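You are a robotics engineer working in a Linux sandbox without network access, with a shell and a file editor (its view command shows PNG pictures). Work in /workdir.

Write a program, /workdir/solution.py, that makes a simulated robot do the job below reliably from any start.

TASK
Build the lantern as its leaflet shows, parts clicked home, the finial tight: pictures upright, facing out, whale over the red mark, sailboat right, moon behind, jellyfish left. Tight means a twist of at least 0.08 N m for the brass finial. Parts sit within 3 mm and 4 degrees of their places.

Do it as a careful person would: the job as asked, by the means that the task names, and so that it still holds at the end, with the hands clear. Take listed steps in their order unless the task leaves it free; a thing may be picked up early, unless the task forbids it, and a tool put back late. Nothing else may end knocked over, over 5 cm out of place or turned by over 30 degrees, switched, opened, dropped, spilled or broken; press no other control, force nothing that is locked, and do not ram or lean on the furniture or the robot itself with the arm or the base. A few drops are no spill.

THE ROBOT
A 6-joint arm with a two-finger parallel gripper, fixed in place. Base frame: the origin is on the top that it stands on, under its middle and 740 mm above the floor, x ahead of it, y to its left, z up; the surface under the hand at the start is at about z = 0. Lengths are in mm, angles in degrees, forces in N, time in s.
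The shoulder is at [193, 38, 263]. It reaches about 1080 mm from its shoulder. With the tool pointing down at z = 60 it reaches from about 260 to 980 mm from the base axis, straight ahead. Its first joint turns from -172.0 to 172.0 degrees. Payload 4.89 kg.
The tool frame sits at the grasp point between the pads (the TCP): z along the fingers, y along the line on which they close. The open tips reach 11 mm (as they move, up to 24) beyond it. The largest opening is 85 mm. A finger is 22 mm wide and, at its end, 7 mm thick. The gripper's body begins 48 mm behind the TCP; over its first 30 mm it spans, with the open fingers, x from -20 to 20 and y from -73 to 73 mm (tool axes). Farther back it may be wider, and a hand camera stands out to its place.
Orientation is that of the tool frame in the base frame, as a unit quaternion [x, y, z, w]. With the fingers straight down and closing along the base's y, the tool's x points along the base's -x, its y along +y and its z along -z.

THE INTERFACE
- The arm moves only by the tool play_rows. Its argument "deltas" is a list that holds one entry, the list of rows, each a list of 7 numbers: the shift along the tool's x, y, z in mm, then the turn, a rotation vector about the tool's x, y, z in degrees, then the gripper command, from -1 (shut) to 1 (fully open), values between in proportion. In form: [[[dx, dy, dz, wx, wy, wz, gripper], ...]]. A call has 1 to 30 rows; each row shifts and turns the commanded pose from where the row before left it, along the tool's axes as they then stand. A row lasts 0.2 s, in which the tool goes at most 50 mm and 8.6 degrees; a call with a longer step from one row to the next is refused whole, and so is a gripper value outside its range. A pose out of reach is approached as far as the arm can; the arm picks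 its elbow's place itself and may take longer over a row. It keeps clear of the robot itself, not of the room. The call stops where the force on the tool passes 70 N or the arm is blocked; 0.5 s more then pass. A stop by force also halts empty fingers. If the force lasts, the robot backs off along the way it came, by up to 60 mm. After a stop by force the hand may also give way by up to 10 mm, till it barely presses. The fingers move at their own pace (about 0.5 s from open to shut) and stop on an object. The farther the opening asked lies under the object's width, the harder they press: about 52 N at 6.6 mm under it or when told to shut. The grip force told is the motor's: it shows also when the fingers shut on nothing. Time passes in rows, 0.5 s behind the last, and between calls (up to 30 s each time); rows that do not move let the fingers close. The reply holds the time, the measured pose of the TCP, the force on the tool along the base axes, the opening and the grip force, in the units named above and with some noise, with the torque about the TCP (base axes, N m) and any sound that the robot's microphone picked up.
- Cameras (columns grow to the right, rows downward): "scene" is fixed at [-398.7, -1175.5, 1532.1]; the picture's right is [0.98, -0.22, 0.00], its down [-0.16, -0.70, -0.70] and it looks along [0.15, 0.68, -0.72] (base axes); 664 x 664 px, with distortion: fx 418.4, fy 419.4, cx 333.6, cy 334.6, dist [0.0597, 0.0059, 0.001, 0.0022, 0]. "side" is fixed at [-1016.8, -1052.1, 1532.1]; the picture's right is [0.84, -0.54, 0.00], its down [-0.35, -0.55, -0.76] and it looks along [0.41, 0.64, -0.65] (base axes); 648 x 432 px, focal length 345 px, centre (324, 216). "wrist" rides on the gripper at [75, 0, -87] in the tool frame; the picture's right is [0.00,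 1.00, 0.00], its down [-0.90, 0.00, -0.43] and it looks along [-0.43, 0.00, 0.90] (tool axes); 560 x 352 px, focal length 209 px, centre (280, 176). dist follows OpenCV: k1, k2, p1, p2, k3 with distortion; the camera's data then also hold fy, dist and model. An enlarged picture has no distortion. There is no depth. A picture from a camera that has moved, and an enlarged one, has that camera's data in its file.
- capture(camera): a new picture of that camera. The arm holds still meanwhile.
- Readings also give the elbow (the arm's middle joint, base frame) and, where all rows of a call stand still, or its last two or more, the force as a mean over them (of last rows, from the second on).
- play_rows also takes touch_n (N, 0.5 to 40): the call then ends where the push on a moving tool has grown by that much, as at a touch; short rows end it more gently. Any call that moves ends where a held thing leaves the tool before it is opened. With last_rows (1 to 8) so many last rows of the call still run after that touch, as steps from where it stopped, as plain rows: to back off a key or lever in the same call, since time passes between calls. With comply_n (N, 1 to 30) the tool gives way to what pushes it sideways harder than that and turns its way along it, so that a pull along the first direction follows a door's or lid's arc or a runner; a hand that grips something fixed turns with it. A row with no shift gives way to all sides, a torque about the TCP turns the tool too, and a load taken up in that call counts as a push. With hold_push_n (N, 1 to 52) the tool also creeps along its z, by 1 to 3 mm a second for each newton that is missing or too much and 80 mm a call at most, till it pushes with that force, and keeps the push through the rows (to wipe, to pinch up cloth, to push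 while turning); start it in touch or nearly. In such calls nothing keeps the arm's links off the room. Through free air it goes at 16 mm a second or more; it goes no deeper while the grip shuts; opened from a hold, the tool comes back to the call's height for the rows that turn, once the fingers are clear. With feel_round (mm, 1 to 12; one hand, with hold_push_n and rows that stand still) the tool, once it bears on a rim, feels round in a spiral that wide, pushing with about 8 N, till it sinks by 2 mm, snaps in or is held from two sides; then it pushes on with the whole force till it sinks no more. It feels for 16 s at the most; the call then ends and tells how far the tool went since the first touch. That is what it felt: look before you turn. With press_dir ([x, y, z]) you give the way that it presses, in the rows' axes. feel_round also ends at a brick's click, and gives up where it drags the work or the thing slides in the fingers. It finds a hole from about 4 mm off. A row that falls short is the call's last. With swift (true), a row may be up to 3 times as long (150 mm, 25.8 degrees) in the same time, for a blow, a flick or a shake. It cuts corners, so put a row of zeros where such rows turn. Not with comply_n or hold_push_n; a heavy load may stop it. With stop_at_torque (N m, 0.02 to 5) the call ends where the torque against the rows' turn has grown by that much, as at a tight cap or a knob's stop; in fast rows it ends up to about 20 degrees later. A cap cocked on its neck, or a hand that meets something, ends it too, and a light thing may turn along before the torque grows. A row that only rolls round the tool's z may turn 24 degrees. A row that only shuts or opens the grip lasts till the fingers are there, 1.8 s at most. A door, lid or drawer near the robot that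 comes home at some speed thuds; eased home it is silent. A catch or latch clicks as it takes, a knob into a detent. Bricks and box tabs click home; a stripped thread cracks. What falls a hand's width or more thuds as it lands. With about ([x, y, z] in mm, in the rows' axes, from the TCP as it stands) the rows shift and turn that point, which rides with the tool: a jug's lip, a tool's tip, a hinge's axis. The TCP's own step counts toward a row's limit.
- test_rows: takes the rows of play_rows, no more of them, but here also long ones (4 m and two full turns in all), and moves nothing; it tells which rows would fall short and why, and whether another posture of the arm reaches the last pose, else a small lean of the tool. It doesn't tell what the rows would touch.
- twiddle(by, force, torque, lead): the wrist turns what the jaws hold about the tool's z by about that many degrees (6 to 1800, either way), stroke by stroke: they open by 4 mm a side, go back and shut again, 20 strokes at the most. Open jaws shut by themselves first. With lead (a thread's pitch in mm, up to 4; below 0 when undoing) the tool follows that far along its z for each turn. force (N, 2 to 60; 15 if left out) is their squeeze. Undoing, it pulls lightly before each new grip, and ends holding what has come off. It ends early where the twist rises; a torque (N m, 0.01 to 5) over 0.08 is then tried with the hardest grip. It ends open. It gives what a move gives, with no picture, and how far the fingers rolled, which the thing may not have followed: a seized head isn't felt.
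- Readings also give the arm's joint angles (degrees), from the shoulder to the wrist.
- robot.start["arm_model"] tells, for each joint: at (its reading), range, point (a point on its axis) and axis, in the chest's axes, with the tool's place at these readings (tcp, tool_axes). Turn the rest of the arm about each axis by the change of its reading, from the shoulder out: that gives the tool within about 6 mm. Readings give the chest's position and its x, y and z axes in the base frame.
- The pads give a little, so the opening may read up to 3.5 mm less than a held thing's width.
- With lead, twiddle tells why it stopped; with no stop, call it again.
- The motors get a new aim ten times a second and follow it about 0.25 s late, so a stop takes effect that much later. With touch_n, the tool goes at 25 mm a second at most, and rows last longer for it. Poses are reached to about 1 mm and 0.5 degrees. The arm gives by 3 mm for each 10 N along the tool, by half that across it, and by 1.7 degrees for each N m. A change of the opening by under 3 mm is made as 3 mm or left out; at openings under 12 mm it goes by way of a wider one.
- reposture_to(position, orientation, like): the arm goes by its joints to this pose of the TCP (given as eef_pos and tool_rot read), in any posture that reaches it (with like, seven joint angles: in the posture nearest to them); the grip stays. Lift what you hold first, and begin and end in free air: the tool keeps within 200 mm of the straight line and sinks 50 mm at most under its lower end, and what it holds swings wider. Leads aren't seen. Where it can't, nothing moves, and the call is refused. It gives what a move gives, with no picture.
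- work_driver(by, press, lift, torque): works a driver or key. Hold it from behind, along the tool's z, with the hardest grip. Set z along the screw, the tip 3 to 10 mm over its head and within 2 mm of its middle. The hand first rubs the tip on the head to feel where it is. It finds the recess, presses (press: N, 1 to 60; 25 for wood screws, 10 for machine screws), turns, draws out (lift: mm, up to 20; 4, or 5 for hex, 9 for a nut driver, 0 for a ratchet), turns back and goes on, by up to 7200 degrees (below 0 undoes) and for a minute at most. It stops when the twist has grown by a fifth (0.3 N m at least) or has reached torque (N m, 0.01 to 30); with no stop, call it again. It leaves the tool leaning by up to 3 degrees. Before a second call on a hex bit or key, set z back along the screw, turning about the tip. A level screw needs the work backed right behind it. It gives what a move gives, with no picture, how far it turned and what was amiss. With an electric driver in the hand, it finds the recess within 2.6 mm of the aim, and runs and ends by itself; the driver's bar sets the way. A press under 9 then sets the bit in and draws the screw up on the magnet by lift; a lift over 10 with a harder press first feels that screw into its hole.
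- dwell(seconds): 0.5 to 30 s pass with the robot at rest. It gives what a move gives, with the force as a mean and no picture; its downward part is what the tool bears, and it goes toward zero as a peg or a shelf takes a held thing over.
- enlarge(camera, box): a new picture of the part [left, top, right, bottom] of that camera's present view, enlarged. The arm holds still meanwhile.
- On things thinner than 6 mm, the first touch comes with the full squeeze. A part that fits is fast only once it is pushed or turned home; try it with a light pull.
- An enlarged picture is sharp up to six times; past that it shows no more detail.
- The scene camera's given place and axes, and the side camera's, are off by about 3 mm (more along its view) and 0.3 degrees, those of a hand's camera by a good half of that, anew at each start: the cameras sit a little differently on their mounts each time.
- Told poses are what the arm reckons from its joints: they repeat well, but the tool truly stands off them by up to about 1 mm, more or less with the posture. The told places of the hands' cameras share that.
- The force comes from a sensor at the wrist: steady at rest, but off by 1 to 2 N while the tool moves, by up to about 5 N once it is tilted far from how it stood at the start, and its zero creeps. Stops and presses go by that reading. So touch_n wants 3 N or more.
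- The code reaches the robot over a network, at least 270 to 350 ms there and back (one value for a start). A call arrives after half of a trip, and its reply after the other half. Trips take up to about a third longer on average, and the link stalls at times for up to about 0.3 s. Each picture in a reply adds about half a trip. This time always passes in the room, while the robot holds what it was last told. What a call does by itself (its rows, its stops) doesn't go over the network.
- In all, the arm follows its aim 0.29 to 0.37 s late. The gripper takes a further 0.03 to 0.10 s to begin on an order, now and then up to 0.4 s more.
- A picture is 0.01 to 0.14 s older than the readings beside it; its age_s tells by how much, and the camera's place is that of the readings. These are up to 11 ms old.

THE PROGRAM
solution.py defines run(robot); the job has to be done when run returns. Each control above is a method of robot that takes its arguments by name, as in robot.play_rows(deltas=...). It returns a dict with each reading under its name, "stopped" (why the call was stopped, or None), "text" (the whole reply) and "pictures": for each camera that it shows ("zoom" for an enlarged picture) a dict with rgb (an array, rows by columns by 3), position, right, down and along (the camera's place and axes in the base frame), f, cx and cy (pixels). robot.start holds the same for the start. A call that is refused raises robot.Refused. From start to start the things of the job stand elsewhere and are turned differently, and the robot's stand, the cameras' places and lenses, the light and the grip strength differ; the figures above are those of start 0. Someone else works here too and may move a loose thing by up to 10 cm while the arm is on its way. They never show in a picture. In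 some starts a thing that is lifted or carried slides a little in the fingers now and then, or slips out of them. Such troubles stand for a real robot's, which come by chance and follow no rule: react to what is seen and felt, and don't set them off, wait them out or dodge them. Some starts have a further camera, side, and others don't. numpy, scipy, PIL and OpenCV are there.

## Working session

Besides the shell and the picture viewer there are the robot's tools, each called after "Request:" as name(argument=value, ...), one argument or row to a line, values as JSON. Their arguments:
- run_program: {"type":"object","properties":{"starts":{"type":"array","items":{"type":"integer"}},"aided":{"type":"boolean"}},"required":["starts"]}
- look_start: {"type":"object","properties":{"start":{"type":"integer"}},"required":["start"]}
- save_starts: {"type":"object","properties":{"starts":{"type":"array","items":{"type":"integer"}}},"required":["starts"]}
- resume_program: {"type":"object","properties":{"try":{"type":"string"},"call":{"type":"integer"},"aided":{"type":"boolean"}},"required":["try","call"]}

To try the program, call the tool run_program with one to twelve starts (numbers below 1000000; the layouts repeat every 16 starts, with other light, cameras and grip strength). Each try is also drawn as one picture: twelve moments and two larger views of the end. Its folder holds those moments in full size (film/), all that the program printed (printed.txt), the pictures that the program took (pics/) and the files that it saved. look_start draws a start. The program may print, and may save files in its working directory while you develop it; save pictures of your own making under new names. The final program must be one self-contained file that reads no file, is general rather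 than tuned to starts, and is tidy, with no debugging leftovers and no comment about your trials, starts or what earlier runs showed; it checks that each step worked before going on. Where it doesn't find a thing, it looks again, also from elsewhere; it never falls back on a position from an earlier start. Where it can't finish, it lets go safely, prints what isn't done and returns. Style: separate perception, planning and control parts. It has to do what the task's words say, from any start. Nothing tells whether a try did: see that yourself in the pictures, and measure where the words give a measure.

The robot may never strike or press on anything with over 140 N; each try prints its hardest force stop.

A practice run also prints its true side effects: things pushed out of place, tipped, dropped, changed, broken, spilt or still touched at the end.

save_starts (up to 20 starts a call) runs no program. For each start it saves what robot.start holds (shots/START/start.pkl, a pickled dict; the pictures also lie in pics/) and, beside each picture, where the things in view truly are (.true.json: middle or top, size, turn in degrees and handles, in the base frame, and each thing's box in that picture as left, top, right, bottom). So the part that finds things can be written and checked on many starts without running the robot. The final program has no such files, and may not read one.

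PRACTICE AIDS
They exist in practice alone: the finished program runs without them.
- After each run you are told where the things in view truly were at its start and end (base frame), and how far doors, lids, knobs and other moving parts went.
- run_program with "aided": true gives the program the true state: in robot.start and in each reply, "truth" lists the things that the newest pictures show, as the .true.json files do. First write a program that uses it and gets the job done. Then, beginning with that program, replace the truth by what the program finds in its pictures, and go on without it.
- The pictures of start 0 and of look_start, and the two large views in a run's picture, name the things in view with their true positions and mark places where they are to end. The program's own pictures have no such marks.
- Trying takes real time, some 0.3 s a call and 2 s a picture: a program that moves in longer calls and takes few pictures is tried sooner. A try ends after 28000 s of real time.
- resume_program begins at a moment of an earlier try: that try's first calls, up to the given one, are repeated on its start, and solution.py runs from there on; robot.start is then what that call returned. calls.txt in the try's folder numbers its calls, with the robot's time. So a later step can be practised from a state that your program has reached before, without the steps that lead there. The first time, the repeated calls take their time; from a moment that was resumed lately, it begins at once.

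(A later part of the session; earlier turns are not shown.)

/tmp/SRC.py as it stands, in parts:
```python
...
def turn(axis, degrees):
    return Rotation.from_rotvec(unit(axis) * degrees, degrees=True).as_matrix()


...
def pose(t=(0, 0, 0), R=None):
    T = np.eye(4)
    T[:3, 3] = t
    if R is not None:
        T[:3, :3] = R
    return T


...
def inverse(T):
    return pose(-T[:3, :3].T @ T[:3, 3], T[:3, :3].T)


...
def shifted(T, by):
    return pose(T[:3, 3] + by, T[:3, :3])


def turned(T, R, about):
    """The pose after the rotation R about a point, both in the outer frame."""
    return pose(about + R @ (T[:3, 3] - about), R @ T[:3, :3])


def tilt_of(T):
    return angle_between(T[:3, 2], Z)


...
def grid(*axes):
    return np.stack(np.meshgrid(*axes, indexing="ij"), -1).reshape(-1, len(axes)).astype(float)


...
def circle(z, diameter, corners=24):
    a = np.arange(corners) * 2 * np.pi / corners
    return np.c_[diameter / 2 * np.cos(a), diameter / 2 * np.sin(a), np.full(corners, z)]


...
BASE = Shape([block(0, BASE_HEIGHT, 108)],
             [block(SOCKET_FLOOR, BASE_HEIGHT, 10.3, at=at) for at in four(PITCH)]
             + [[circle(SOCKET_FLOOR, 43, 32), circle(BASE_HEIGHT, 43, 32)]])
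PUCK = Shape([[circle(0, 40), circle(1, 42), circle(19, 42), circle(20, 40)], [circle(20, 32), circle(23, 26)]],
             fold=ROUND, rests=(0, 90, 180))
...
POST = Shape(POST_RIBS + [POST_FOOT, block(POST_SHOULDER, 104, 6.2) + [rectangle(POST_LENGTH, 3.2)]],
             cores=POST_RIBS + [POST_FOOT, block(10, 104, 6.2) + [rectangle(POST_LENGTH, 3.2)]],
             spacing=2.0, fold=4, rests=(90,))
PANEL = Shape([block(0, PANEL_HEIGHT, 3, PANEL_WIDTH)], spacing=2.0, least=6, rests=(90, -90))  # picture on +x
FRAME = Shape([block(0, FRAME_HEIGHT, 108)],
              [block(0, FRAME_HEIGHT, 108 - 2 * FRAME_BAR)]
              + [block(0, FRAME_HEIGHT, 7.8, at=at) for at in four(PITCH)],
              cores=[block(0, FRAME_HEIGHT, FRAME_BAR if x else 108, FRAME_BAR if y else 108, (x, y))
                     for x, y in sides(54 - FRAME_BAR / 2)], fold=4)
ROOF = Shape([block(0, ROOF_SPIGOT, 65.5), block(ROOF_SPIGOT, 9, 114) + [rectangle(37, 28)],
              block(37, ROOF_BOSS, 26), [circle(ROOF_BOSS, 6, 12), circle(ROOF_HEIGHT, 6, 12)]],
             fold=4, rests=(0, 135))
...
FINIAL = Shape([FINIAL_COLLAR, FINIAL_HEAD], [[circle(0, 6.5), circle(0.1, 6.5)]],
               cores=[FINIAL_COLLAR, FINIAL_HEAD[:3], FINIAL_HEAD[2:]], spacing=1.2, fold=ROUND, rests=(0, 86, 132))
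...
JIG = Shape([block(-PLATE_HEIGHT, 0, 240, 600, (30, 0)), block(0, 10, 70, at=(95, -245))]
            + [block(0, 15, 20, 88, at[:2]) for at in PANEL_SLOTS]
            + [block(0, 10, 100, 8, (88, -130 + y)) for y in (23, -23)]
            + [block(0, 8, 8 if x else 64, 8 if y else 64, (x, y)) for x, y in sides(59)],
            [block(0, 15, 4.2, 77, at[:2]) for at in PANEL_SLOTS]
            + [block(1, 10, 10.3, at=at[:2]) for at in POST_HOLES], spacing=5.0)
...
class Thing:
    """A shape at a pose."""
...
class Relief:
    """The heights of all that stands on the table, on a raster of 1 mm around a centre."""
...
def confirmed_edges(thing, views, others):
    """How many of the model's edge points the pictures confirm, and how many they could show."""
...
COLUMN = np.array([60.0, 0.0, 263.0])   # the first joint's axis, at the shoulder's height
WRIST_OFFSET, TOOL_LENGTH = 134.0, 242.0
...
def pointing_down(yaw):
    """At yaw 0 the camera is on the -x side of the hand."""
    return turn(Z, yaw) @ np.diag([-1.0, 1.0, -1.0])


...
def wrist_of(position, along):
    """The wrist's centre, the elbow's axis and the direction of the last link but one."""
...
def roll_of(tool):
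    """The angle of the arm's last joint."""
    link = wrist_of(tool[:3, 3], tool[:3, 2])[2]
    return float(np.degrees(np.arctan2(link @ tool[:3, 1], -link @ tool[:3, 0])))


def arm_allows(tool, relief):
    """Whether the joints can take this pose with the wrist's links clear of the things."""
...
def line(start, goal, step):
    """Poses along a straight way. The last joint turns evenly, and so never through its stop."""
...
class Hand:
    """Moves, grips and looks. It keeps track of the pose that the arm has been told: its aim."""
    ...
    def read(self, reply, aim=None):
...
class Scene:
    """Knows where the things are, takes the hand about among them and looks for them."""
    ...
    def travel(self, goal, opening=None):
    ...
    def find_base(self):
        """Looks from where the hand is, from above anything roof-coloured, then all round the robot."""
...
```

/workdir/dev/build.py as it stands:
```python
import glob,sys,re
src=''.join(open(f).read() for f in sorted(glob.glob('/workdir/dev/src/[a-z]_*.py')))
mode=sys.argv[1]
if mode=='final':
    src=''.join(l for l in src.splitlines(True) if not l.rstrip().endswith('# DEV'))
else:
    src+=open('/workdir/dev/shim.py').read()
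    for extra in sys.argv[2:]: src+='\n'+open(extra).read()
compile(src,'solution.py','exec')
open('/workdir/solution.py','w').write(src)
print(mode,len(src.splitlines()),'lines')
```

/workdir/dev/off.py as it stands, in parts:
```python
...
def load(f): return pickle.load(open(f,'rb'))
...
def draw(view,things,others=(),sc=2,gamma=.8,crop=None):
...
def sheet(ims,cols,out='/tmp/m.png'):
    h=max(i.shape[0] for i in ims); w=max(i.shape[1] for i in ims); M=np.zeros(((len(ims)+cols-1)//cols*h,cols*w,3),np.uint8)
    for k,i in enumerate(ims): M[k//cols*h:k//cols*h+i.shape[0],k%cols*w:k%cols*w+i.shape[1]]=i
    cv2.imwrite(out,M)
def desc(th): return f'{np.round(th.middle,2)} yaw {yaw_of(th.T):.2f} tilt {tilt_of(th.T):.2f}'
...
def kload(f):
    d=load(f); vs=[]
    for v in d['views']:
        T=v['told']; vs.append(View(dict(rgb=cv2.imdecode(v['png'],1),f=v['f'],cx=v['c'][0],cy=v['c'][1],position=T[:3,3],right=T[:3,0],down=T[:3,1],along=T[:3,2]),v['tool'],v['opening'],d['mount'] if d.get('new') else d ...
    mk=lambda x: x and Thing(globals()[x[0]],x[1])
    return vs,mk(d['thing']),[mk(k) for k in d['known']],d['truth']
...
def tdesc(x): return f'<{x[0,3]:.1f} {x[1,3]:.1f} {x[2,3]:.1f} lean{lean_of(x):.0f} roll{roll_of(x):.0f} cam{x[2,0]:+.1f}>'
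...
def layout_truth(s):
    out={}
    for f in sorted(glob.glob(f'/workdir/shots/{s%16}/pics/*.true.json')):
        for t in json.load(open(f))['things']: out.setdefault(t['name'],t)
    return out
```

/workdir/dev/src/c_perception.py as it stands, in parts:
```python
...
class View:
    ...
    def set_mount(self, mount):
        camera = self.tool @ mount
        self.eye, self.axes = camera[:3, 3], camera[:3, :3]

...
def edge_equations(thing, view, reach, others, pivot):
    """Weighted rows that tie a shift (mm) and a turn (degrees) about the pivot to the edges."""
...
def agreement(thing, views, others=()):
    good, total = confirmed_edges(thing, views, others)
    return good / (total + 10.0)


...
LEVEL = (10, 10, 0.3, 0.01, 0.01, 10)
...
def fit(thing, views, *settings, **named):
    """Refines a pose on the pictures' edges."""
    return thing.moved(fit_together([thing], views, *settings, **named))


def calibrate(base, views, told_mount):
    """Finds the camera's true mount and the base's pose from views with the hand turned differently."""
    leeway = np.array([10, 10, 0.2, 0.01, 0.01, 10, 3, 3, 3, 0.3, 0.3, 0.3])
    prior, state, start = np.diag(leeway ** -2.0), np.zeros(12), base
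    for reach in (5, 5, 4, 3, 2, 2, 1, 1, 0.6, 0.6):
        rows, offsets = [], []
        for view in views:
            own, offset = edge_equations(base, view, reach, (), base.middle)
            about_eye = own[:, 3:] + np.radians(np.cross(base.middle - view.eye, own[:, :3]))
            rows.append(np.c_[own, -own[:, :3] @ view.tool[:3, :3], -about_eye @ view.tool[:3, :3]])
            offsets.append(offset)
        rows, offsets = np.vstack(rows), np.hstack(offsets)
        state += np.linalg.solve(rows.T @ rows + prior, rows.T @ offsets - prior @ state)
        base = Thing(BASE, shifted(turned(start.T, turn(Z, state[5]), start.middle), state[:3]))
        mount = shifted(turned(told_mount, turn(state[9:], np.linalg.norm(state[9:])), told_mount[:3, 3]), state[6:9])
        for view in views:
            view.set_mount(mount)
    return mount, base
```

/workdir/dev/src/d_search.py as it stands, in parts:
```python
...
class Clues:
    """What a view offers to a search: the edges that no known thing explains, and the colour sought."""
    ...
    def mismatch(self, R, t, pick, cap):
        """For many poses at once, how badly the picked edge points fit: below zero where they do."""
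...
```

View /workdir/runs/014_start9/film.png

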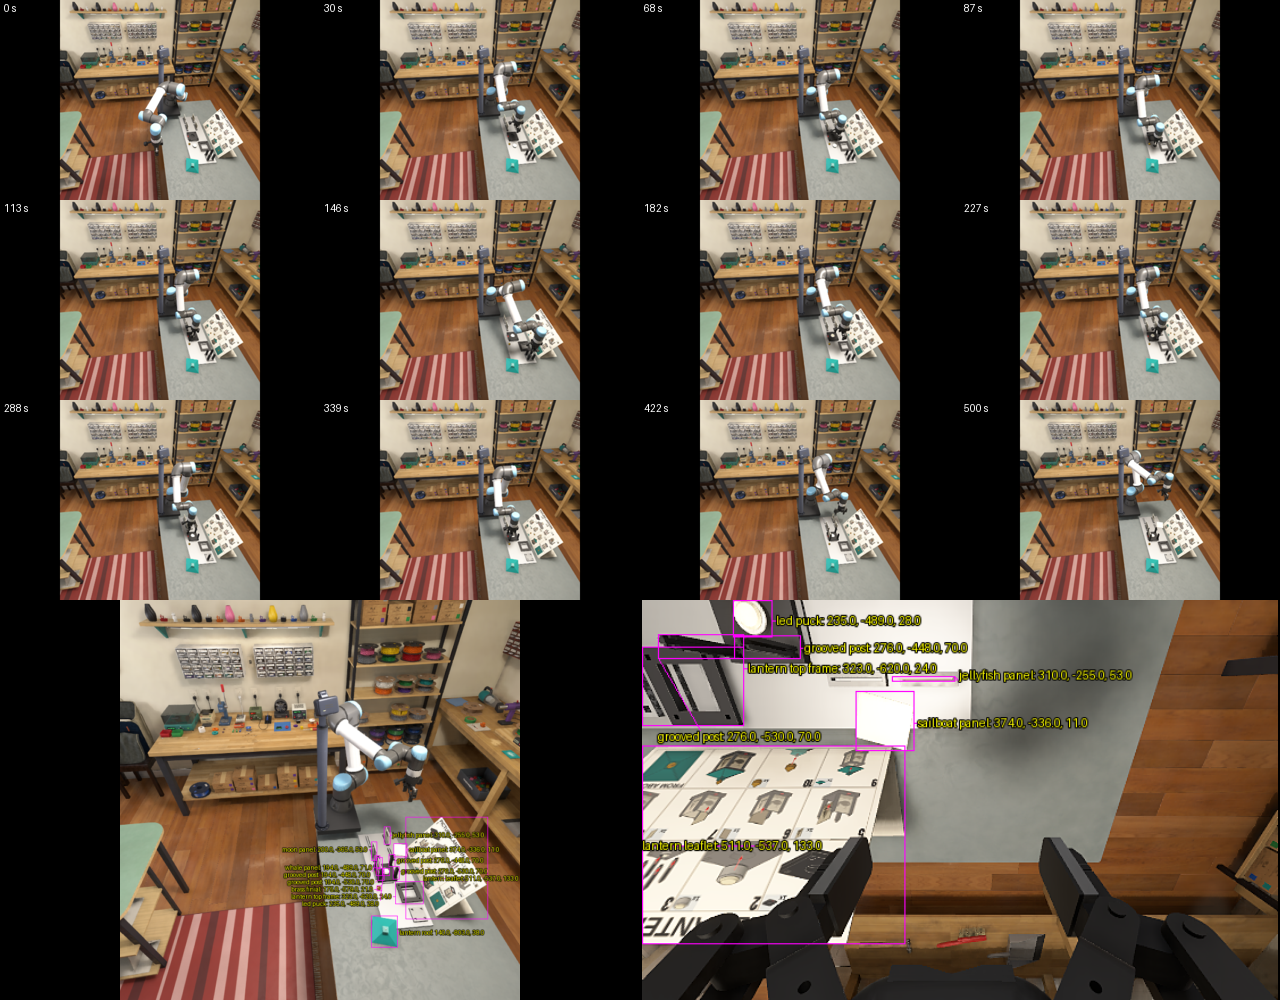

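```bash
cd /workdir/runs; for d in 014_start*; do echo $d; grep -v '^      \.' $d/log.txt | grep -E '^(find base|mount)' | cut -c1-150; done; cd ../dev; python3 - <<'EOF'
exec(open('/workdir/dev/off.py').read())
for s in range(16):
    t=layout_truth(s)
    l=[v for k,v in t.items() if 'leaflet' in k][0]
    print(s,{k:l[k] for k in l if k not in('name','box')})
EOF
```

```text
014_start0
find base 0.89 [235.8 -488.9 18.0 y-0.0 t0.0]
mount (77.26 -0.15 -89.57) (0.04 -0.37 -0.09) 0.90
014_start1
find base 0.00 None
find base 0.93 [235.5 -491.9 18.0 y0.2 t0.0]
mount (75.66 1.51 -88.31) (0.01 0.01 -0.13) 0.89
014_start11
find base 0.90 [233.2 -492.0 18.0 y-0.1 t0.0]
mount (74.45 1.18 -89.87) (0.09 -0.25 -0.10) 0.84
014_start12
find base 0.92 [233.8 -492.1 18.0 y-0.4 t0.0]
mount (74.25 0.56 -86.29) (-0.10 -0.01 -0.39) 0.91
014_start14
find base 0.91 [237.4 -488.6 18.0 y0.0 t0.0]
mount (76.28 -0.60 -84.58) (0.01 -0.11 0.07) 0.82
014_start3
find base 0.20 [594.7 -567.2 18.0 y154.7 t0.0]
find base 0.88 [235.9 -488.1 18.0 y0.1 t0.0]
mount (74.81 -0.27 -87.95) (0.26 0.04 -0.09) 0.89
014_start4
find base 0.00 None
find base 0.91 [231.8 -490.2 18.0 y0.2 t0.0]
mount (73.18 1.77 -87.46) (0.17 -0.14 0.14) 0.87
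014_start5
find base 0.87 [238.8 -489.5 18.1 y0.2 t0.0]
mount (73.67 -0.56 -87.43) (0.07 0.10 0.15) 0.54
014_start7
find base 0.00 None
find base 0.90 [234.3 -492.1 18.1 y0.2 t0.0]
mount (74.34 2.32 -85.03) (0.01 0.04 0.20) 0.91
014_start9
find base 0.00 None
find base 0.89 [235.4 -491.3 18.0 y0.0 t0.0]
mount (73.44 1.46 -86.15) (-0.20 0.22 -0.09) 0.89
0 {'centre': [524.0, -514.0, 133.0], 'size': [420.0, 193.0, 265.0], 'yaw': -87.0, 'tilt': 0, 'foot_top_z': [0.0, 265.0]}Traceback (most recent call last):
  File "<stdin>", line 4, in <module>
IndexError: list index out of range
```

```bash
cd /workdir/dev; python3 - <<'EOF'
exec(open('/workdir/dev/off.py').read())
for s in range(16):
    t=layout_truth(s)
    l=[v for k,v in t.items() if 'leaflet' in k]
    if l:
        l=l[0]; c=np.array(l['centre']); R=turn(Z,l['yaw']); cs=np.array([c+R@np.array([a*210,b*96.5,0]) for a in(1,-1) for b in (1,-1)])[:,:2]
        cs=cs[np.argsort(cs[:,0])[:2]]
        print(s,l['centre'],l['yaw'],np.round(cs).tolist())
vs,base,_,_=kload(glob.glob('/workdir/runs/014_start5/k001*')[0])
print(desc(base))
sheet([draw(v,[base],sc=1) for v in vs],3)
EOF
```

```text
0 [524.0, -514.0, 133.0] -87.0 [[417.0, -309.0], [439.0, -729.0]]
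3 [534.0, -531.0, 133.0] -99.0 [[406.0, -723.0], [472.0, -308.0]]
4 [529.0, -590.0, 133.0] -82.0 [[404.0, -395.0], [463.0, -811.0]]
5 [513.0, -439.0, 133.0] -87.0 [[406.0, -234.0], [428.0, -654.0]]
6 [557.0, -449.0, 133.0] -88.0 [[453.0, -242.0], [468.0, -662.0]]
8 [563.0, -478.0, 133.0] -89.0 [[463.0, -270.0], [470.0, -690.0]]
11 [523.0, -504.0, 133.0] -93.0 [[416.0, -709.0], [438.0, -289.0]]
12 [548.0, -434.0, 133.0] -92.0 [[444.0, -641.0], [459.0, -221.0]]
13 [555.0, -514.0, 133.0] -88.0 [[451.0, -307.0], [466.0, -727.0]]
15 [521.0, -436.0, 133.0] -96.0 [[403.0, -635.0], [447.0, -217.0]]
[ 239.89 -489.61   18.07] yaw 0.09 tilt 0.00
```

View /tmp/m.png

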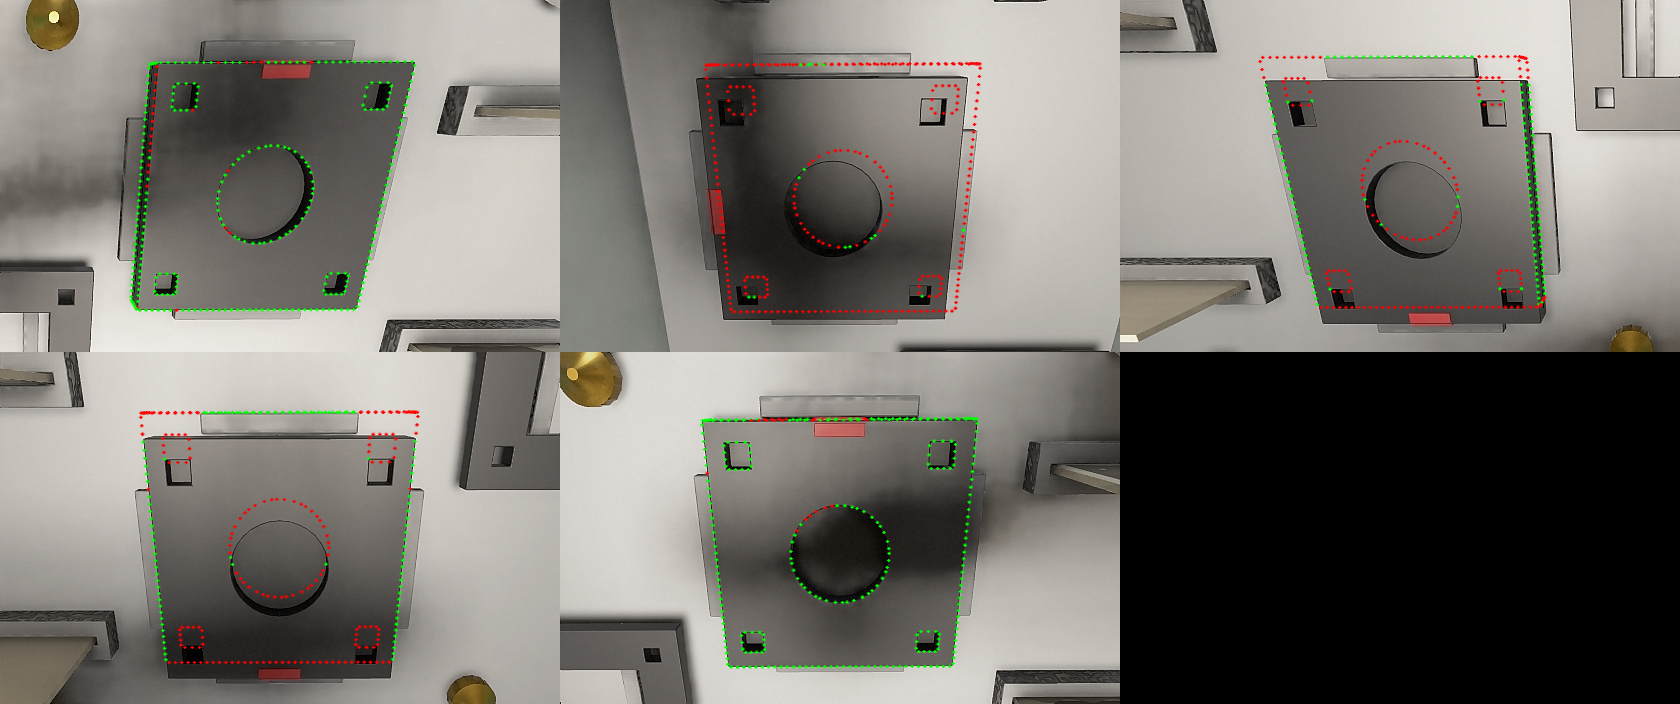

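```bash
cd /workdir/dev; cp -r src src_v2; python3 - <<'EOF'
s=open('src/c_perception.py').read()
i=s.index('def calibrate')
open('src/c_perception.py','w').write(s[:i].rstrip()+'\n')
s=open('src/d_search.py').read()
s+='''

def calibrate(base, views, told_mount):
    """Finds the camera's true mount and the base's pose from views with the hand turned differently."""
    shifts = grid(np.arange(-18, 19, 2), np.arange(-18, 19, 2), [0])
    R = np.tile(base.T[:3, :3], (len(shifts), 1, 1))
    seen = [shifts[Clues(view, BASE, ()).mismatch(R, base.middle + shifts, slice(None), 3.0).argmin(), :2]
            for view in views]
    rows = np.vstack([np.c_[np.eye(2), -view.tool[:2, :2]] for view in views])
    prior = np.diag(np.array([10, 10, 0.2, 0.01, 0.01, 10, 4, 4, 4, 0.3, 0.3, 0.3]) ** -2.0)
    state = np.zeros(12)        # the base's shift and turn, then the mount's
    state[[0, 1, 6, 7]] = np.linalg.lstsq(rows, np.hstack(seen), rcond=None)[0]
    for reach in (3, 3, 3, 2, 2, 1, 1, 0.6, 0.6, None):
        found = Thing(BASE, shifted(turned(base.T, turn(Z, state[5]), base.middle), state[:3]))
        mount = shifted(turned(told_mount, turn(state[9:], np.linalg.norm(state[9:])), told_mount[:3, 3]), state[6:9])
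        for view in views:
            view.set_mount(mount)
        if reach is None:
            return mount, found
        rows, offsets = [], []
        for view in views:
            own, offset = edge_equations(found, view, reach, (), found.middle)
            about_eye = own[:, 3:] + np.radians(np.cross(found.middle - view.eye, own[:, :3]))
            rows.append(np.c_[own, -own[:, :3] @ view.tool[:3, :3], -about_eye @ view.tool[:3, :3]])
            offsets.append(offset)
        rows, offsets = np.vstack(rows), np.hstack(offsets)
        state += np.linalg.solve(rows.T @ rows + prior, rows.T @ offsets - prior @ state)
'''
open('src/d_search.py','w').write(s)
EOF
cat > t5.py <<'EOF'
exec(open('/workdir/dev/off.py').read())
rng=np.random.default_rng(0)
for f in sorted(glob.glob('/workdir/runs/014_start*/k001*')):
    vs,base,_,_=kload(f); d=load(f)
    told=inverse(vs[0].tool)@d['views'][0]['told']
    out=[]
    for k in range(3):
        tm=shifted(told,rng.normal(0,2,3)*(k>0))
        for v in vs: v.set_mount(tm)
        _,b0=0,fit(base,[vs[0]],LEVEL,5.0)
        m,b=calibrate(b0,vs,tm)
        out.append(f'{np.round(m[:3,3],1)} {np.round(b.middle,1)} {agreement(b,vs):.2f}')
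    print(f.split('/')[3],np.round(d['mount'][:3,3],1),*out)
EOF
python3 t5.py
```

```text
014_start0 [ 77.3  -0.2 -89.6] [ 77.3  -0.2 -89.2] [ 235.3 -490.2   17.6] 0.90 [ 77.2  -0.2 -89.5] [ 235.3 -490.2   17.9] 0.90 [ 77.3  -0.1 -89.2] [ 235.3 -490.2   17.6] 0.90
014_start1 [ 75.7   1.5 -88.3] [ 75.7   1.5 -88. ] [ 235.3 -489.8   17.7] 0.89 [ 75.6   1.5 -88.8] [ 235.3 -489.8   18.5] 0.89 [ 75.6   1.5 -88.2] [ 235.3 -489.8   18. ] 0.89
014_start11 [ 74.4   1.2 -89.9] [ 74.5   1.1 -89.7] [ 235.9 -490.1   17.8] 0.84 [ 74.6   1.1 -89.8] [ 235.9 -490.1   17.9] 0.84 [ 74.6   1.1 -89.4] [ 235.9 -490.1   17.5] 0.84
014_start12 [ 74.2   0.6 -86.3] [ 74.3   0.6 -86.6] [ 235.  -489.7   18.4] 0.91 [ 74.2   0.6 -86.7] [ 235.  -489.7   18.4] 0.91 [ 74.3   0.6 -86.4] [ 235.  -489.7   18.2] 0.91
014_start14 [ 76.3  -0.6 -84.6] [ 76.3  -0.6 -84.8] [ 235.2 -489.6   18.3] 0.82 [ 76.3  -0.6 -84.4] [ 235.2 -489.6   17.8] 0.82 [ 76.3  -0.6 -85.1] [ 235.2 -489.6   18.5] 0.83
014_start3 [ 74.8  -0.3 -88. ] [ 74.8  -0.3 -88. ] [ 235.1 -490.    18.1] 0.89 [ 74.8  -0.3 -87.9] [ 235.1 -490.    18. ] 0.89 [ 74.7  -0.3 -87.5] [ 235.1 -490.    17.6] 0.88
014_start4 [ 73.2   1.8 -87.5] [ 73.2   1.7 -87.3] [ 235.3 -490.2   17.9] 0.87 [ 73.2   1.7 -87.5] [ 235.3 -490.2   18.1] 0.87 [ 73.2   1.7 -87.2] [ 235.3 -490.2   17.9] 0.87
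014_start5 [ 73.7  -0.6 -87.4] [ 79.3  -0.9 -87.3] [ 235.4 -489.6   18.2] 0.88 [ 79.4  -0.9 -87. ] [ 235.4 -489.6   17.8] 0.88 [ 79.1  -0.9 -86.9] [ 235.4 -489.6   17.7] 0.89
014_start7 [ 74.3   2.3 -85. ] [ 74.3   2.3 -85.6] [ 235.3 -490.4   18.6] 0.91 [ 74.3   2.3 -85.2] [ 235.2 -490.4   18.2] 0.91 [ 74.3   2.4 -85.6] [ 235.3 -490.4   18.6] 0.91
014_start9 [ 73.4   1.5 -86.2] [ 73.4   1.5 -86.6] [ 235.1 -489.8   18.5] 0.89 [ 73.4   1.5 -86.2] [ 235.1 -489.8   18.1] 0.89 [ 73.5   1.5 -85.7] [ 235.1 -489.8   17.6] 0.89
```

```bash
cd /workdir/dev; cat > x_reach.py <<'EOF'
def run(robot):
    hand = Hand(robot); scene = Scene(hand)
    base = scene.find_base()
    scene.parts = {"jig": Thing(JIG, base.T), "base": base}
    scene.travel(pose((235, -490, 300), pointing_down(0)))
    rng = np.random.default_rng(1); out = []; empty = Relief([], base.middle); empty.wide[:] = -500
    while len(out) < 1300:
        p = rng.uniform((40, -900, 30), (400, -150, 200)); lean = rng.uniform(0, 75); az = rng.uniform(0, 360)
        R = turn(turn(Z, az) @ Y, lean) @ pointing_down(az + 180 * rng.integers(2))
        tool = pose(p, R)
        if abs(roll_of(tool)) > 172: continue
        up = shifted(tool, (300 - p[2]) * Z)
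        legs = [line(a, b, 50.0) for a, b in zip([hand.aim, up], [up, tool])]
        stride = next(n for n in itertools.count(1) if sum(-(-len(leg) // n) for leg in legs) <= 30)
        rows = hand.rows([t for leg in legs for t in leg[::-stride][::-1]])
        try: text = robot.test_rows(deltas=[rows])["text"]
        except robot.Refused as e: text = "REFUSED " + str(e)
        out.append((tool, len(legs[0][::-stride]), len(rows), text, arm_allows(tool, empty)))
    _pickle.dump((out, robot.start["arm_model"]), open("reach.pkl", "wb"))
EOF
python3 build.py dev x_reach.py
```

```text
dev 1820 lines
```

Request:
run_program(
  starts=[0],
  aided=true,
)

```text
start 0: the program ran to its end; ended at 463 s after 1301 calls; force stops 0; side effects: none; picture: runs/015_start0/film.png
truly, at the start (base frame, mm): whale panel middle [200.0, -255.0, 53.0], turned -90.0 degrees; sailboat panel middle [310.0, -365.0, 53.0], turned -90.0 degrees; moon panel middle [200.0, -365.0, 53.0], turned -90.0 degrees; jellyfish panel middle [310.0, -255.0, 53.0], turned -90.0 degrees; lantern top frame middle [323.0, -620.0, 24.0], turned -90.0 degrees; led puck middle [178.0, -594.0, 21.0], turned -34.0 degrees; grooved post middle [307.0, -712.0, 63.0], turned -90.0 degrees; grooved post middle [307.0, -758.0, 63.0], turned -90.0 degrees; grooved post middle [353.0, -712.0, 63.0], turned -90.0 degrees; grooved post middle [353.0, -758.0, 63.0], turned -90.0 degrees; lantern roof middle [147.0, -742.0, 40.0], turned -119.0 degrees; brass finial middle [82.0, -512.0, 12.0], turned 79.0 degrees; lantern leaflet middle [524.0, -514.0, 133.0], turned -87.0 degrees; lantern base middle [235.0, -490.0, 18.0], turned -90.0 degrees; slotted jig plate middle [265.0,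 -490.0, 12.0], turned -90.0 degrees
truly, at the end (base frame, mm): whale panel middle [200.0, -255.0, 53.0], turned -90.0 degrees; sailboat panel middle [310.0, -365.0, 53.0], turned -90.0 degrees; moon panel middle [200.0, -365.0, 53.0], turned -90.0 degrees; jellyfish panel middle [310.0, -255.0, 53.0], turned -90.0 degrees; lantern top frame middle [323.0, -620.0, 24.0], turned -90.0 degrees; led puck middle [178.0, -594.0, 21.0], turned -34.0 degrees; grooved post middle [307.0, -712.0, 63.0], turned -90.0 degrees; grooved post middle [307.0, -758.0, 63.0], turned -90.0 degrees; grooved post middle [353.0, -712.0, 63.0], turned -90.0 degrees; grooved post middle [353.0, -758.0, 63.0], turned -90.0 degrees; lantern roof middle [147.0, -742.0, 40.0], turned -119.0 degrees; brass finial middle [82.0, -512.0, 12.0], turned 79.0 degrees; lantern base middle [235.0, -490.0, 18.0], turned -90.0 degrees; slotted jig plate middle [265.0, -490.0, 12.0], turned -90.0 degrees; lantern leaflet middle [524.0, -514.0, 133.0], turned -87.0 degrees
```

```bash
cd /workdir/dev; ls -la /workdir/runs/015_start0/reach.pkl; python3 - <<'EOF'
exec(open('/workdir/dev/off.py').read())
import collections
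out,model=load('/workdir/runs/015_start0/reach.pkl')
print(model)
C=collections.Counter()
ex={}
for tool,n1,n,text,ok in out:
    key=(ok,re.sub(r'-?[\d.]+','#',text)[:230])
    C[key]+=1; ex[key]=text
for k,c in C.most_common(14): print(c,k[0],ex[k][:330].replace('\n',' | '))
EOF
```

```text
-rw-r--r-- 1 agent agent 319878 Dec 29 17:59 /workdir/runs/015_start0/reach.pkl
{'at': [-73.9, 3.33, 0.0, 103.87, 107.22, 89.98, -73.9], 'range': [[-170.0, 170.0], [-95.0, 112.0], [0.0, 0.0], [2.0, 164.0], [-66.0, 273.0], [-170.0, 170.0], [-175.0, 175.0]], 'point': [[60.0, 0.0, 0.0], [192.6, 38.3, 0.0], [192.6, 38.3, 0.0], [73.6, -21.8, 424.3], [177.4, -381.5, 308.4], [299.5, -346.3, 308.4], [327.2, -442.4, 208.4]], 'axis': [[0.0, 0.0, 1.0], [0.9608, 0.2774, 0.0], [0.0, 0.0, 0.0], [0.9608, 0.2774, 0.0], [-0.9608, -0.2774, 0.0], [-0.2774, 0.9608, -0.0002], [0.0004, -0.0001, -1.0]], 'slides': [False, False, False, False, False, False, False], 'tcp': [327.3, -442.4, 66.4], 'tool_axes': [[-1.0, -0.0001, -0.0004], [-0.0001, 1.0, -0.0001], [0.0004, -0.0001, -1.0]]}
871 True every row is in reach
74 False every row is in reach
25 True would fall short: row 9 (row 9: joint 3 at its end (1 is at the shoulder); short by 24.0 mm and 2.0 degrees; another posture of the arm reaches the last pose)
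22 False would fall short: row 9, 10 (row 9: the arm would meet the robot's body; short by 9.0 mm and 0.0 degrees; no clear posture reaches the last pose from here; it does with the tool turned by [3.0, 30.0, 0.0] degrees about the base axes)
18 False would fall short: row 18 (row 18: the arm would meet the robot's body; short by 87.0 mm and 0.0 degrees; no clear posture reaches the last pose from here; it does with the tool turned by [-1.0, 11.0, 10.0] degrees about the base axes)
18 False would fall short: row 9, 10 (row 9: joint 3 at its end (1 is at the shoulder); short by 20.0 mm and 6.0 degrees; no clear posture reaches the last pose from here; it does with the tool turned by [-13.0, -23.0, -14.0] degrees about the base axes)
16 True would fall short: row 19 (row 19: the arm would meet the robot's body; short by 33.0 mm and 0.0 degrees; no clear posture reaches the last pose from here; it does with the tool turned by [-10.0, 18.0, 22.0] degrees about the base axes)
10 False would fall short: row 23, 24, 25, 26 (row 23: the arm would meet the robot's body; short by 13.0 mm and 8.0 degrees; no clear posture reaches the last pose from here; it does with the tool turned by [9.0, -8.0, -9.0] degrees about the base axes)
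9 False would fall short: row 20, 21, 22 (row 20: the arm would meet the robot's body; short by 33.0 mm and 0.0 degrees; no clear posture reaches the last pose from here; it does with the tool turned by [11.0, 9.0, -5.0] degrees about the base axes)
9 False would fall short: row 25, 26, 27, 28, 29 (row 25: the arm would meet the robot's body; short by 10.0 mm and 14.0 degrees; no clear posture reaches the last pose from here; it does with the tool turned by [20.0, 14.0, -17.0] degrees about the base axes)
9 True would fall short: row 5, 6, 7, 8, 9, 10 (row 5: the arm would meet the robot's body; short by 12.0 mm and 1.0 degrees; no clear posture reaches the last pose from here; it does with the tool turned by [6.0, 13.0, 4.0] degrees about the base axes)
8 True would fall short: row 10, 11, 12, 13, 14, 15, 16 (row 10: the arm would meet the robot's body; short by 8.0 mm and 10.0 degrees; no clear posture reaches the last pose from here; it does with the tool turned by [25.0, -6.0, 16.0] degrees about the base axes)
8 True would fall short: row 16, 17 (row 16: the arm would meet the robot's body; short by 37.0 mm and 0.0 degrees; no clear posture reaches the last pose from here; it does with the tool turned by [22.0, 21.0, 0.0] degrees about the base axes)
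8 False would fall short: row 14, 15, 16, 17, 18, 19, 20, 21, 22 (row 14: joint 3 at its end (1 is at the shoulder); short by 9.0 mm and 3.0 degrees; no clear posture reaches the last pose from here)
```

```bash
cd /workdir/dev; cat > t6.py <<'EOF'
exec(open('/workdir/dev/off.py').read())
out,model=load('/workdir/runs/015_start0/reach.pkl')
im=np.full((900,900,3),255,np.uint8)
rows=[]
for tool,n1,n,text,ok in out:
    c,axis,link=wrist_of(tool[:3,3],tool[:3,2])
    bearing=np.degrees(np.arctan2(-axis[0],axis[1]))
    d=np.linalg.norm(c-100*link-WRIST_OFFSET*axis-COLUMN)
    good='every row' in text
    m=re.search(r'row (\d+):',text); first=int(m.group(1)) if m else -1
    kind='ok' if good else 'body' if "robot's body" in text else 'j3' if 'joint 3' in text else 'other'
    rows.append((kind,ok,bearing,d,first<=n1,c,tool,text))
    col={'ok':(0,160,0),'body':(0,0,255),'j3':(255,0,0),'other':(0,0,0)}[kind]
    cv2.circle(im,(int((c[0]+250)),int(-c[1]*.75+50)),4 if ok else 2,col,-1 if (good or first>n1) else 1)
for x in range(-200,700,100): cv2.putText(im,str(x),(x+240,15),0,.4,0)
for y in range(0,1200,100): cv2.putText(im,str(-y),(0,int(y*.75+50)),0,.4,0)
cv2.imwrite('/tmp/m.png',im)
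for kind in ('ok','body','j3','other'):
    b=np.array([r[2] for r in rows if r[0]==kind and r[1]]); d=np.array([r[3] for r in rows if r[0]==kind and r[1]])
    if len(b): print(kind,len(b),np.round(np.percentile(b,[0,5,25,50,75,95,100])),np.round(np.percentile(d,[0,5,25,50,75,95,100])))
for r in rows:
    if r[0]=='other' and r[1]: print(tdesc(r[6]),r[7][:150])
EOF
python3 t6.py | head -30
```

```text
ok 871 [-124. -106.  -95.  -85.  -73.  -50.  -19.] [158. 208. 353. 485. 632. 750. 794.]
body 108 [-177. -145. -121. -113. -106.  -70.  169.] [145. 152. 190. 254. 328. 442. 615.]
j3 29 [-101.  -98.  -91.  -86.  -80.  -74.  -72.] [771. 777. 790. 796. 804. 808. 810.]
```

View /tmp/m.png

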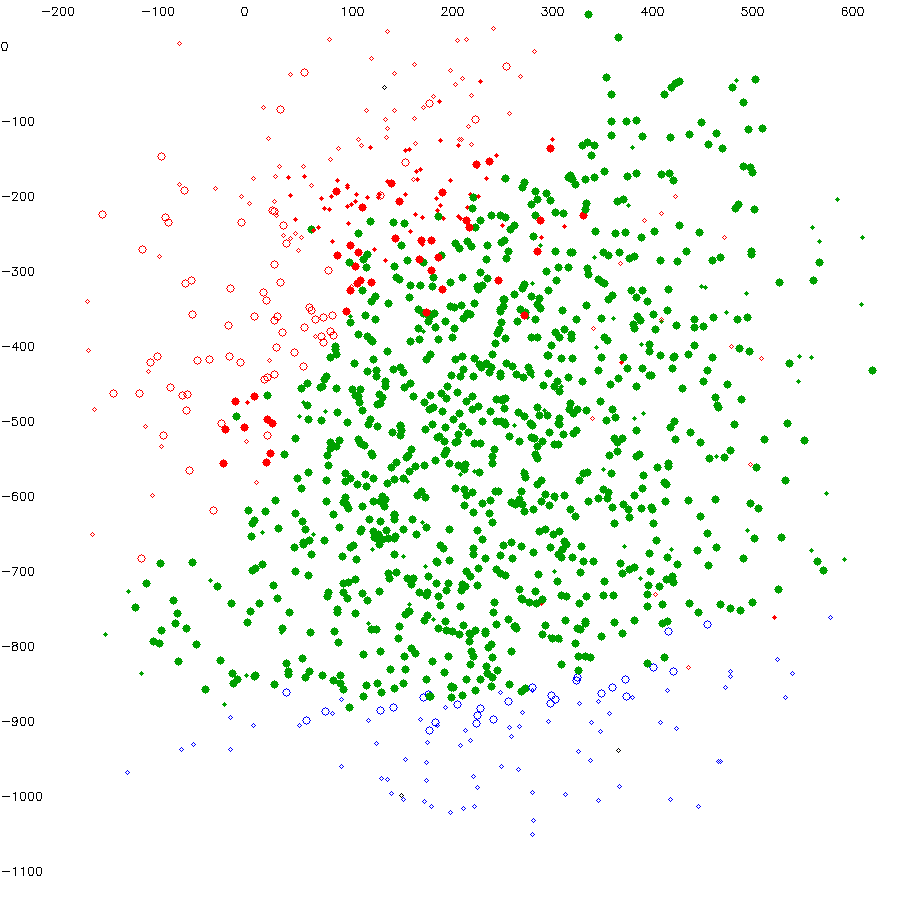

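```bash
cd /workdir/dev; cat >> t6.py <<'EOF'
print('bearing/d table: ok / body(in the last leg) / body (first leg)')
for b0 in range(-135,-45,5):
    s=f'{b0:5d} '
    for d0 in range(140,640,50):
        sel=[r for r in rows if b0<=r[2]<b0+5 and d0<=r[3]<d0+50 and r[1]]
        s+='%3d/%d/%d '%(sum(r[0]=='ok' for r in sel),sum(r[0]=='body' and not r[4] for r in sel),sum(r[0]=='body' and r[4] for r in sel))
    print(s)
for r in rows:
    if r[0]=='body' and r[1] and r[2]>-100: print(tdesc(r[6]),int(r[2]),int(r[3]),r[4],np.round(r[6][:3,2],2))
EOF
python3 t6.py | tail -45
```

```text
ok 871 [-124. -106.  -95.  -85.  -73.  -50.  -19.] [158. 208. 353. 485. 632. 750. 794.]
body 108 [-177. -145. -121. -113. -106.  -70.  169.] [145. 152. 190. 254. 328. 442. 615.]
j3 29 [-101.  -98.  -91.  -86.  -80.  -74.  -72.] [771. 777. 790. 796. 804. 808. 810.]
bearing/d table: ok / body(in the last leg) / body (first leg)
 -135   0/0/1   0/0/0   0/0/0   0/0/0   0/0/0   0/0/0   0/0/0   0/0/0   0/0/0   0/0/0 
 -130   0/1/0   0/0/2   0/0/0   0/0/2   0/0/1   0/0/2   0/0/0   0/0/0   0/0/0   0/0/0 
 -125   1/0/0   0/0/4   0/0/2   0/0/2   0/0/4   0/0/0   0/0/1   0/0/0   0/0/0   0/0/0 
 -120   0/0/0   0/0/0   0/0/2   0/0/0   0/1/2   0/0/1   0/0/1   0/0/0   0/0/0   0/0/1 
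 -115   1/3/2   0/0/1   0/0/6   0/0/2   0/1/1   2/3/0   0/1/0   0/0/1   0/0/0   1/0/0 
 -110   2/4/1   3/4/0   2/0/5   6/0/2   5/1/0   2/1/1   1/1/0   3/0/0   3/0/0   3/0/0 
 -105   2/2/1   3/1/0   3/0/0   5/0/0  10/0/0   4/0/0   7/0/0   4/0/0  10/0/0   4/0/0 
 -100   0/2/0   3/0/0   4/0/0   4/0/0   7/0/0  12/0/0   6/0/0  16/0/0  11/0/0  13/0/0 
  -95   1/2/0   4/1/0   8/3/0   5/0/0   5/0/0  10/0/0   9/0/0   7/0/0  11/0/0  13/0/0 
  -90   2/0/0   1/0/0   4/0/0  10/0/0  10/0/0  10/0/0  10/0/0   7/0/0   9/0/0  11/0/0 
  -85   4/2/0   5/0/0   9/1/0   5/0/0   9/0/0   9/0/0  13/0/0  10/0/0   9/0/0  11/0/0 
  -80   3/1/0   4/0/0   5/0/0   6/1/0   6/0/0  10/0/0  12/0/0   4/0/0   9/0/0   5/0/0 
  -75   2/0/0   0/1/1   2/1/0   7/0/0   5/0/0   3/0/0   6/0/0   8/0/0   8/0/0   9/0/0 
  -70   4/0/0   5/1/0   4/0/0   4/0/0   3/0/0   5/0/0   4/0/0   1/0/0  10/0/0   0/0/0 
  -65   0/0/0   2/0/0   1/1/0   5/0/0   5/0/0  10/0/0   3/0/0   4/0/0   5/0/0   1/0/0 
  -60   1/0/0   3/0/0   4/1/0   3/0/0   2/0/0   4/0/0   4/0/0   3/0/0   1/0/0   1/0/0 
  -55   1/0/0   3/0/0   3/0/0   2/0/0   3/0/0   1/0/0   2/0/0   0/0/0   1/0/0   0/0/0 
  -50   0/0/1   1/0/0   3/0/0   2/0/0   1/0/0   2/0/0   2/0/0   0/0/0   0/0/0   1/0/0 
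<116.2 -276.5 40.7 lean62 roll26 cam-0.9> -74 201 True [-0.45 -0.76 -0.47]
<242.5 -247.6 63.5 lean8 roll-46 cam-0.1> -84 145 False [ 0.11 -0.08 -0.99]
<192.3 -211.9 175.5 lean17 roll40 cam-0.3> -78 148 False [-0.14 -0.25 -0.96]
<143.6 -177.8 74.9 lean54 roll-34 cam+0.8> -61 251 False [-0.78  0.18 -0.59]
<367.0 -333.8 60.1 lean62 roll7 cam-0.9> -57 259 False [ 0.27 -0.84 -0.47]
<149.9 -428.9 89.2 lean61 roll-142 cam+0.9> -72 281 False [-0.57 -0.66 -0.49]
<56.8 -186.9 65.4 lean36 roll121 cam-0.6> -92 155 False [-0.51  0.28 -0.81]
<98.6 -349.1 30.7 lean50 roll20 cam-0.8> -90 188 False [-0.39 -0.66 -0.65]
<185.8 -260.3 55.7 lean4 roll-72 cam-0.1> -95 146 False [ 0.06 -0.02 -1.  ]
<130.3 -200.4 84.6 lean42 roll-51 cam+0.7> -69 208 False [-0.66  0.11 -0.74]
<374.2 -413.2 59.9 lean58 roll-46 cam-0.8> -90 271 False [ 0.75 -0.39 -0.54]
<199.6 -233.6 106.1 lean65 roll-148 cam+0.9> -49 153 True [-0.24 -0.87 -0.43]
<112.9 -333.8 100.4 lean68 roll24 cam-0.9> -74 207 False [-0.52 -0.76 -0.38]
<188.9 -182.2 90.5 lean15 roll157 cam-0.3> -84 175 False [-0.12  0.22 -0.97]
<147.3 -219.8 92.3 lean34 roll167 cam-0.6> -92 273 False [-0.12  0.54 -0.83]
<251.0 -456.6 87.6 lean52 roll167 cam+0.8> -91 233 False [ 0.26 -0.75 -0.62]
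<132.4 -164.4 162.2 lean40 roll42 cam+0.6> 169 189 True [ 0.32 -0.55 -0.77]
<68.8 -200.8 152.5 lean32 roll47 cam+0.5> 159 168 True [ 0.16 -0.5  -0.85]
<184.6 -243.4 87.8 lean9 roll18 cam+0.2> -95 186 False [ 0.06  0.15 -0.99]
<275.2 -467.3 37.1 lean54 roll161 cam+0.8> -92 276 False [ 0.39 -0.71 -0.58]
<186.7 -197.0 82.9 lean48 roll168 cam-0.7> -77 327 False [-0.36  0.65 -0.67]
<103.8 -154.9 39.5 lean60 roll-18 cam+0.9> -80 279 False [-0.6   0.63 -0.5 ]
```

```bash
cd /workdir/dev; cat > t7.py <<'EOF'
exec(open('/workdir/dev/off.py').read())
KEY={PUCK:'puck',POST:'post',PANEL:'panel',FRAME:'frame',ROOF:'roof',FINIAL:'finial'}
for d in sorted(glob.glob('/workdir/runs/014_start*')):
    for f in sorted(glob.glob(d+'/k*hold*')):
        D=load(f); sh=globals()[D['thing'][0]]; th=Thing(sh,D['thing'][1])
        ts=[t for t in D['truth'] if KEY[sh] in t['name']]
        if not ts: continue
        t=min(ts,key=lambda t:np.linalg.norm(th.middle-t['centre']))
        e=np.array(t['centre'])-th.middle
        if np.linalg.norm(e)>2.2 or abs(t['tilt']-tilt_of(th.T))>2.5: print(f[14:],t['name'],np.round(e,1),t['tilt'],round(tilt_of(th.T),1))
EOF
python3 t7.py | head -40; cd ../runs; for d in 014_start*; do grep -H '^hold' $d/log.txt | python3 -c "
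import sys,re
for l in sys.stdin:
    v=[list(map(float,x.split())) for x in re.findall(r'\(([^)]*)\)',l)]
    if max(abs(a-b) for a,b in zip(v[0],v[1]))>1.5 or max(map(abs,v[2]))>1.5: print(l[4:160].strip())
"; done | head -40
```

```text
014_start0/k036_hold.pkl grooved post [-0.6  1.7  2.1] 90 93.5
014_start0/k042_hold.pkl grooved post [-0.4  0.7  1.7] 90 93.8
014_start0/k045_hold.pkl grooved post [-0.7  1.3  1.7] 90 93.9
014_start1/k037_hold.pkl sailboat panel [-0.  -0.4 -7.3] 0 0.4
014_start1/k038_hold.pkl sailboat panel [  0.1   0.1 -13.1] 0 0.4
014_start1/k039_hold.pkl sailboat panel [  0.3  -0.2 -12.8] 0 0.2
014_start1/k040_hold.pkl sailboat panel [ -0.3   0.4 -13. ] 0 0.2
014_start1/k041_hold.pkl sailboat panel [ 1.  -0.6 -4.8] 0 0.8
014_start1/k042_hold.pkl sailboat panel [ 1.  -0.5 -4.9] 0 0.1
014_start1/k043_hold.pkl sailboat panel [ 0.6 -0.3 -5.5] 1 0.3
014_start1/k044_hold.pkl sailboat panel [ 0.9 -0.4 -5.7] 1 0.3
014_start1/k045_hold.pkl sailboat panel [ 0.9  0.2 -5.3] 0 0.3
014_start1/k046_hold.pkl sailboat panel [ 1.5 -0.2 -5.3] 1 0.6
014_start1/k047_hold.pkl sailboat panel [ 0.8  0.2 -4.9] 1 0.2
014_start1/k048_hold.pkl sailboat panel [ 1.4  0.2 -5.3] 0 0.2
014_start1/k049_hold.pkl sailboat panel [ 1.2  0.1 -4.1] 1 1.3
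014_start1/k050_hold.pkl sailboat panel [ 0.5  0.5 -4.2] 0 0.5
014_start1/k051_hold.pkl sailboat panel [ 1.  -0.1 -3.9] 0 0.1
014_start1/k052_hold.pkl sailboat panel [ 1.   0.5 -4.1] 0 0.1
014_start1/k053_hold.pkl sailboat panel [ 0.7 -0.1 -3.9] 0 0.1
014_start1/k054_hold.pkl sailboat panel [-0.6 -0.9 -3.8] 0 0.2
014_start1/k055_hold.pkl sailboat panel [ 0.1 -1.1 -4.2] 0 0.2
014_start1/k066_hold.pkl jellyfish panel [ 0.   0.5 -7.1] 0 0.6
014_start1/k067_hold.pkl jellyfish panel [-0.4 -0.  -7.9] 0 0.6
014_start1/k068_hold.pkl jellyfish panel [-0.7  0.6 -7.6] 0 0.2
014_start1/k069_hold.pkl jellyfish panel [-0.3  0.8 -6.9] 1 0.3
014_start1/k070_hold.pkl jellyfish panel [-0.8  0.6 -7.7] 0 0.4
014_start7/k050_hold.pkl lantern roof [ 0.4  0.2 -2.3] 1 0.5
014_start7/k057_hold.pkl brass finial [2.5 1.2 0.4] 1 0.6
start0/log.txt:hold 0.70 [215.6 -611.7 28.9 y89.9 t93.5] (-81.78 0.22 8.46) prior (-80.86 0.00 10.09) (0.01 -3.33 -0.11)
start0/log.txt:hold 0.72 [216.4 -610.7 29.3 y90.4 t93.8] (-82.75 0.36 7.75) prior (-82.17 0.00 10.33) (0.04 -4.04 -0.19)
start0/log.txt:hold 0.72 [215.7 -611.3 28.3 y90.0 t93.9] (-82.98 0.41 8.07) prior (-82.25 0.00 10.44) (0.04 -4.21 -0.22)
start1/log.txt:hold 0.74 [235.0 -529.4 167.8 y-90.1 t0.8] (0.57 -0.08 97.03) prior (-0.23 -0.01 89.14) (-0.01 -0.57 0.20)
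start1/log.txt:hold 0.74 [234.8 -527.1 170.1 y-89.0 t1.3] (-1.92 -0.05 97.97) prior (0.28 -0.25 96.90) (-0.18 -1.25 0.05)
start1/log.txt:hold 0.73 [235.2 -448.8 170.1 y90.5 t1.0] (1.45 0.04 95.36) prior (0.04 0.13 89.19) (-0.00 0.73 0.06)
start3/log.txt:hold 0.77 [107.3 -569.6 23.9 y179.7 t84.2] (-9.75 0.35 21.89) prior (-8.71 0.00 19.93) (0.00 1.93 0.01)
start3/log.txt:hold 0.79 [106.4 -570.3 23.9 y179.9 t84.9] (-10.74 0.18 19.30) prior (-9.66 0.00 17.51) (-0.00 1.01 0.00)
start4/log.txt:hold 0.75 [276.2 -449.7 92.4 y0.2 t0.2] (-0.57 0.12 98.07) prior (-0.23 0.00 96.53) (-0.03 -0.06 -0.02)
start7/log.txt:hold 0.82 [102.5 -721.2 25.6 y-179.7 t0.6] (3.68 0.41 31.23) prior (5.79 0.00 28.69) (-0.02 -0.67 -0.00)
start7/log.txt:hold 0.76 [235.6 -489.2 205.8 y-0.0 t1.2] (-1.27 0.33 28.52) prior (0.56 0.00 27.01) (-0.02 -1.05 0.00)
```

```bash
cd /workdir/dev; cat > t8.py <<'EOF'
exec(open('/workdir/dev/off.py').read())
ims=[]
for k,dz in (('036',0),('037',-7.3),('038',-13.1)):
    vs,th,known,truth=kload(f'/workdir/runs/014_start1/k{k}_hold.pkl')
    ims.append(draw(vs[0],[th],known,sc=1)); t2=Thing(PANEL,shifted(th.T,dz*Z)); ims.append(draw(vs[0],[t2],known,sc=1))
    print([ (d,)+tuple(int(x) for x in confirmed_edges(Thing(PANEL,shifted(th.T,-d*Z)),vs,known)) for d in range(-2,17)])
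sheet(ims,2)
EOF
python3 t8.py
```

```text
[(-2, 184, 263), (-1, 189, 263), (0, 203, 263), (1, 201, 263), (2, 193, 263), (3, 189, 263), (4, 184, 263), (5, 183, 263), (6, 180, 263), (7, 178, 263), (8, 176, 263), (9, 186, 263), (10, 174, 263), (11, 174, 263), (12, 172, 263), (13, 168, 263), (14, 166, 263), (15, 163, 263), (16, 109, 181)]
[(-2, 159, 199), (-1, 164, 202), (0, 166, 205), (1, 167, 206), (2, 175, 209), (3, 176, 212), (4, 177, 214), (5, 176, 217), (6, 190, 219), (7, 196, 222), (8, 185, 225), (9, 190, 229), (10, 189, 232), (11, 182, 237), (12, 184, 244), (13, 183, 249), (14, 176, 249), (15, 177, 252), (16, 174, 255)]
[(-2, 149, 215), (-1, 149, 218), (0, 154, 221), (1, 155, 224), (2, 159, 227), (3, 162, 230), (4, 164, 233), (5, 168, 237), (6, 167, 240), (7, 169, 246), (8, 177, 248), (9, 180, 251), (10, 177, 254), (11, 178, 258), (12, 173, 255), (13, 178, 255), (14, 172, 255), (15, 170, 253), (16, 166, 252)]
```

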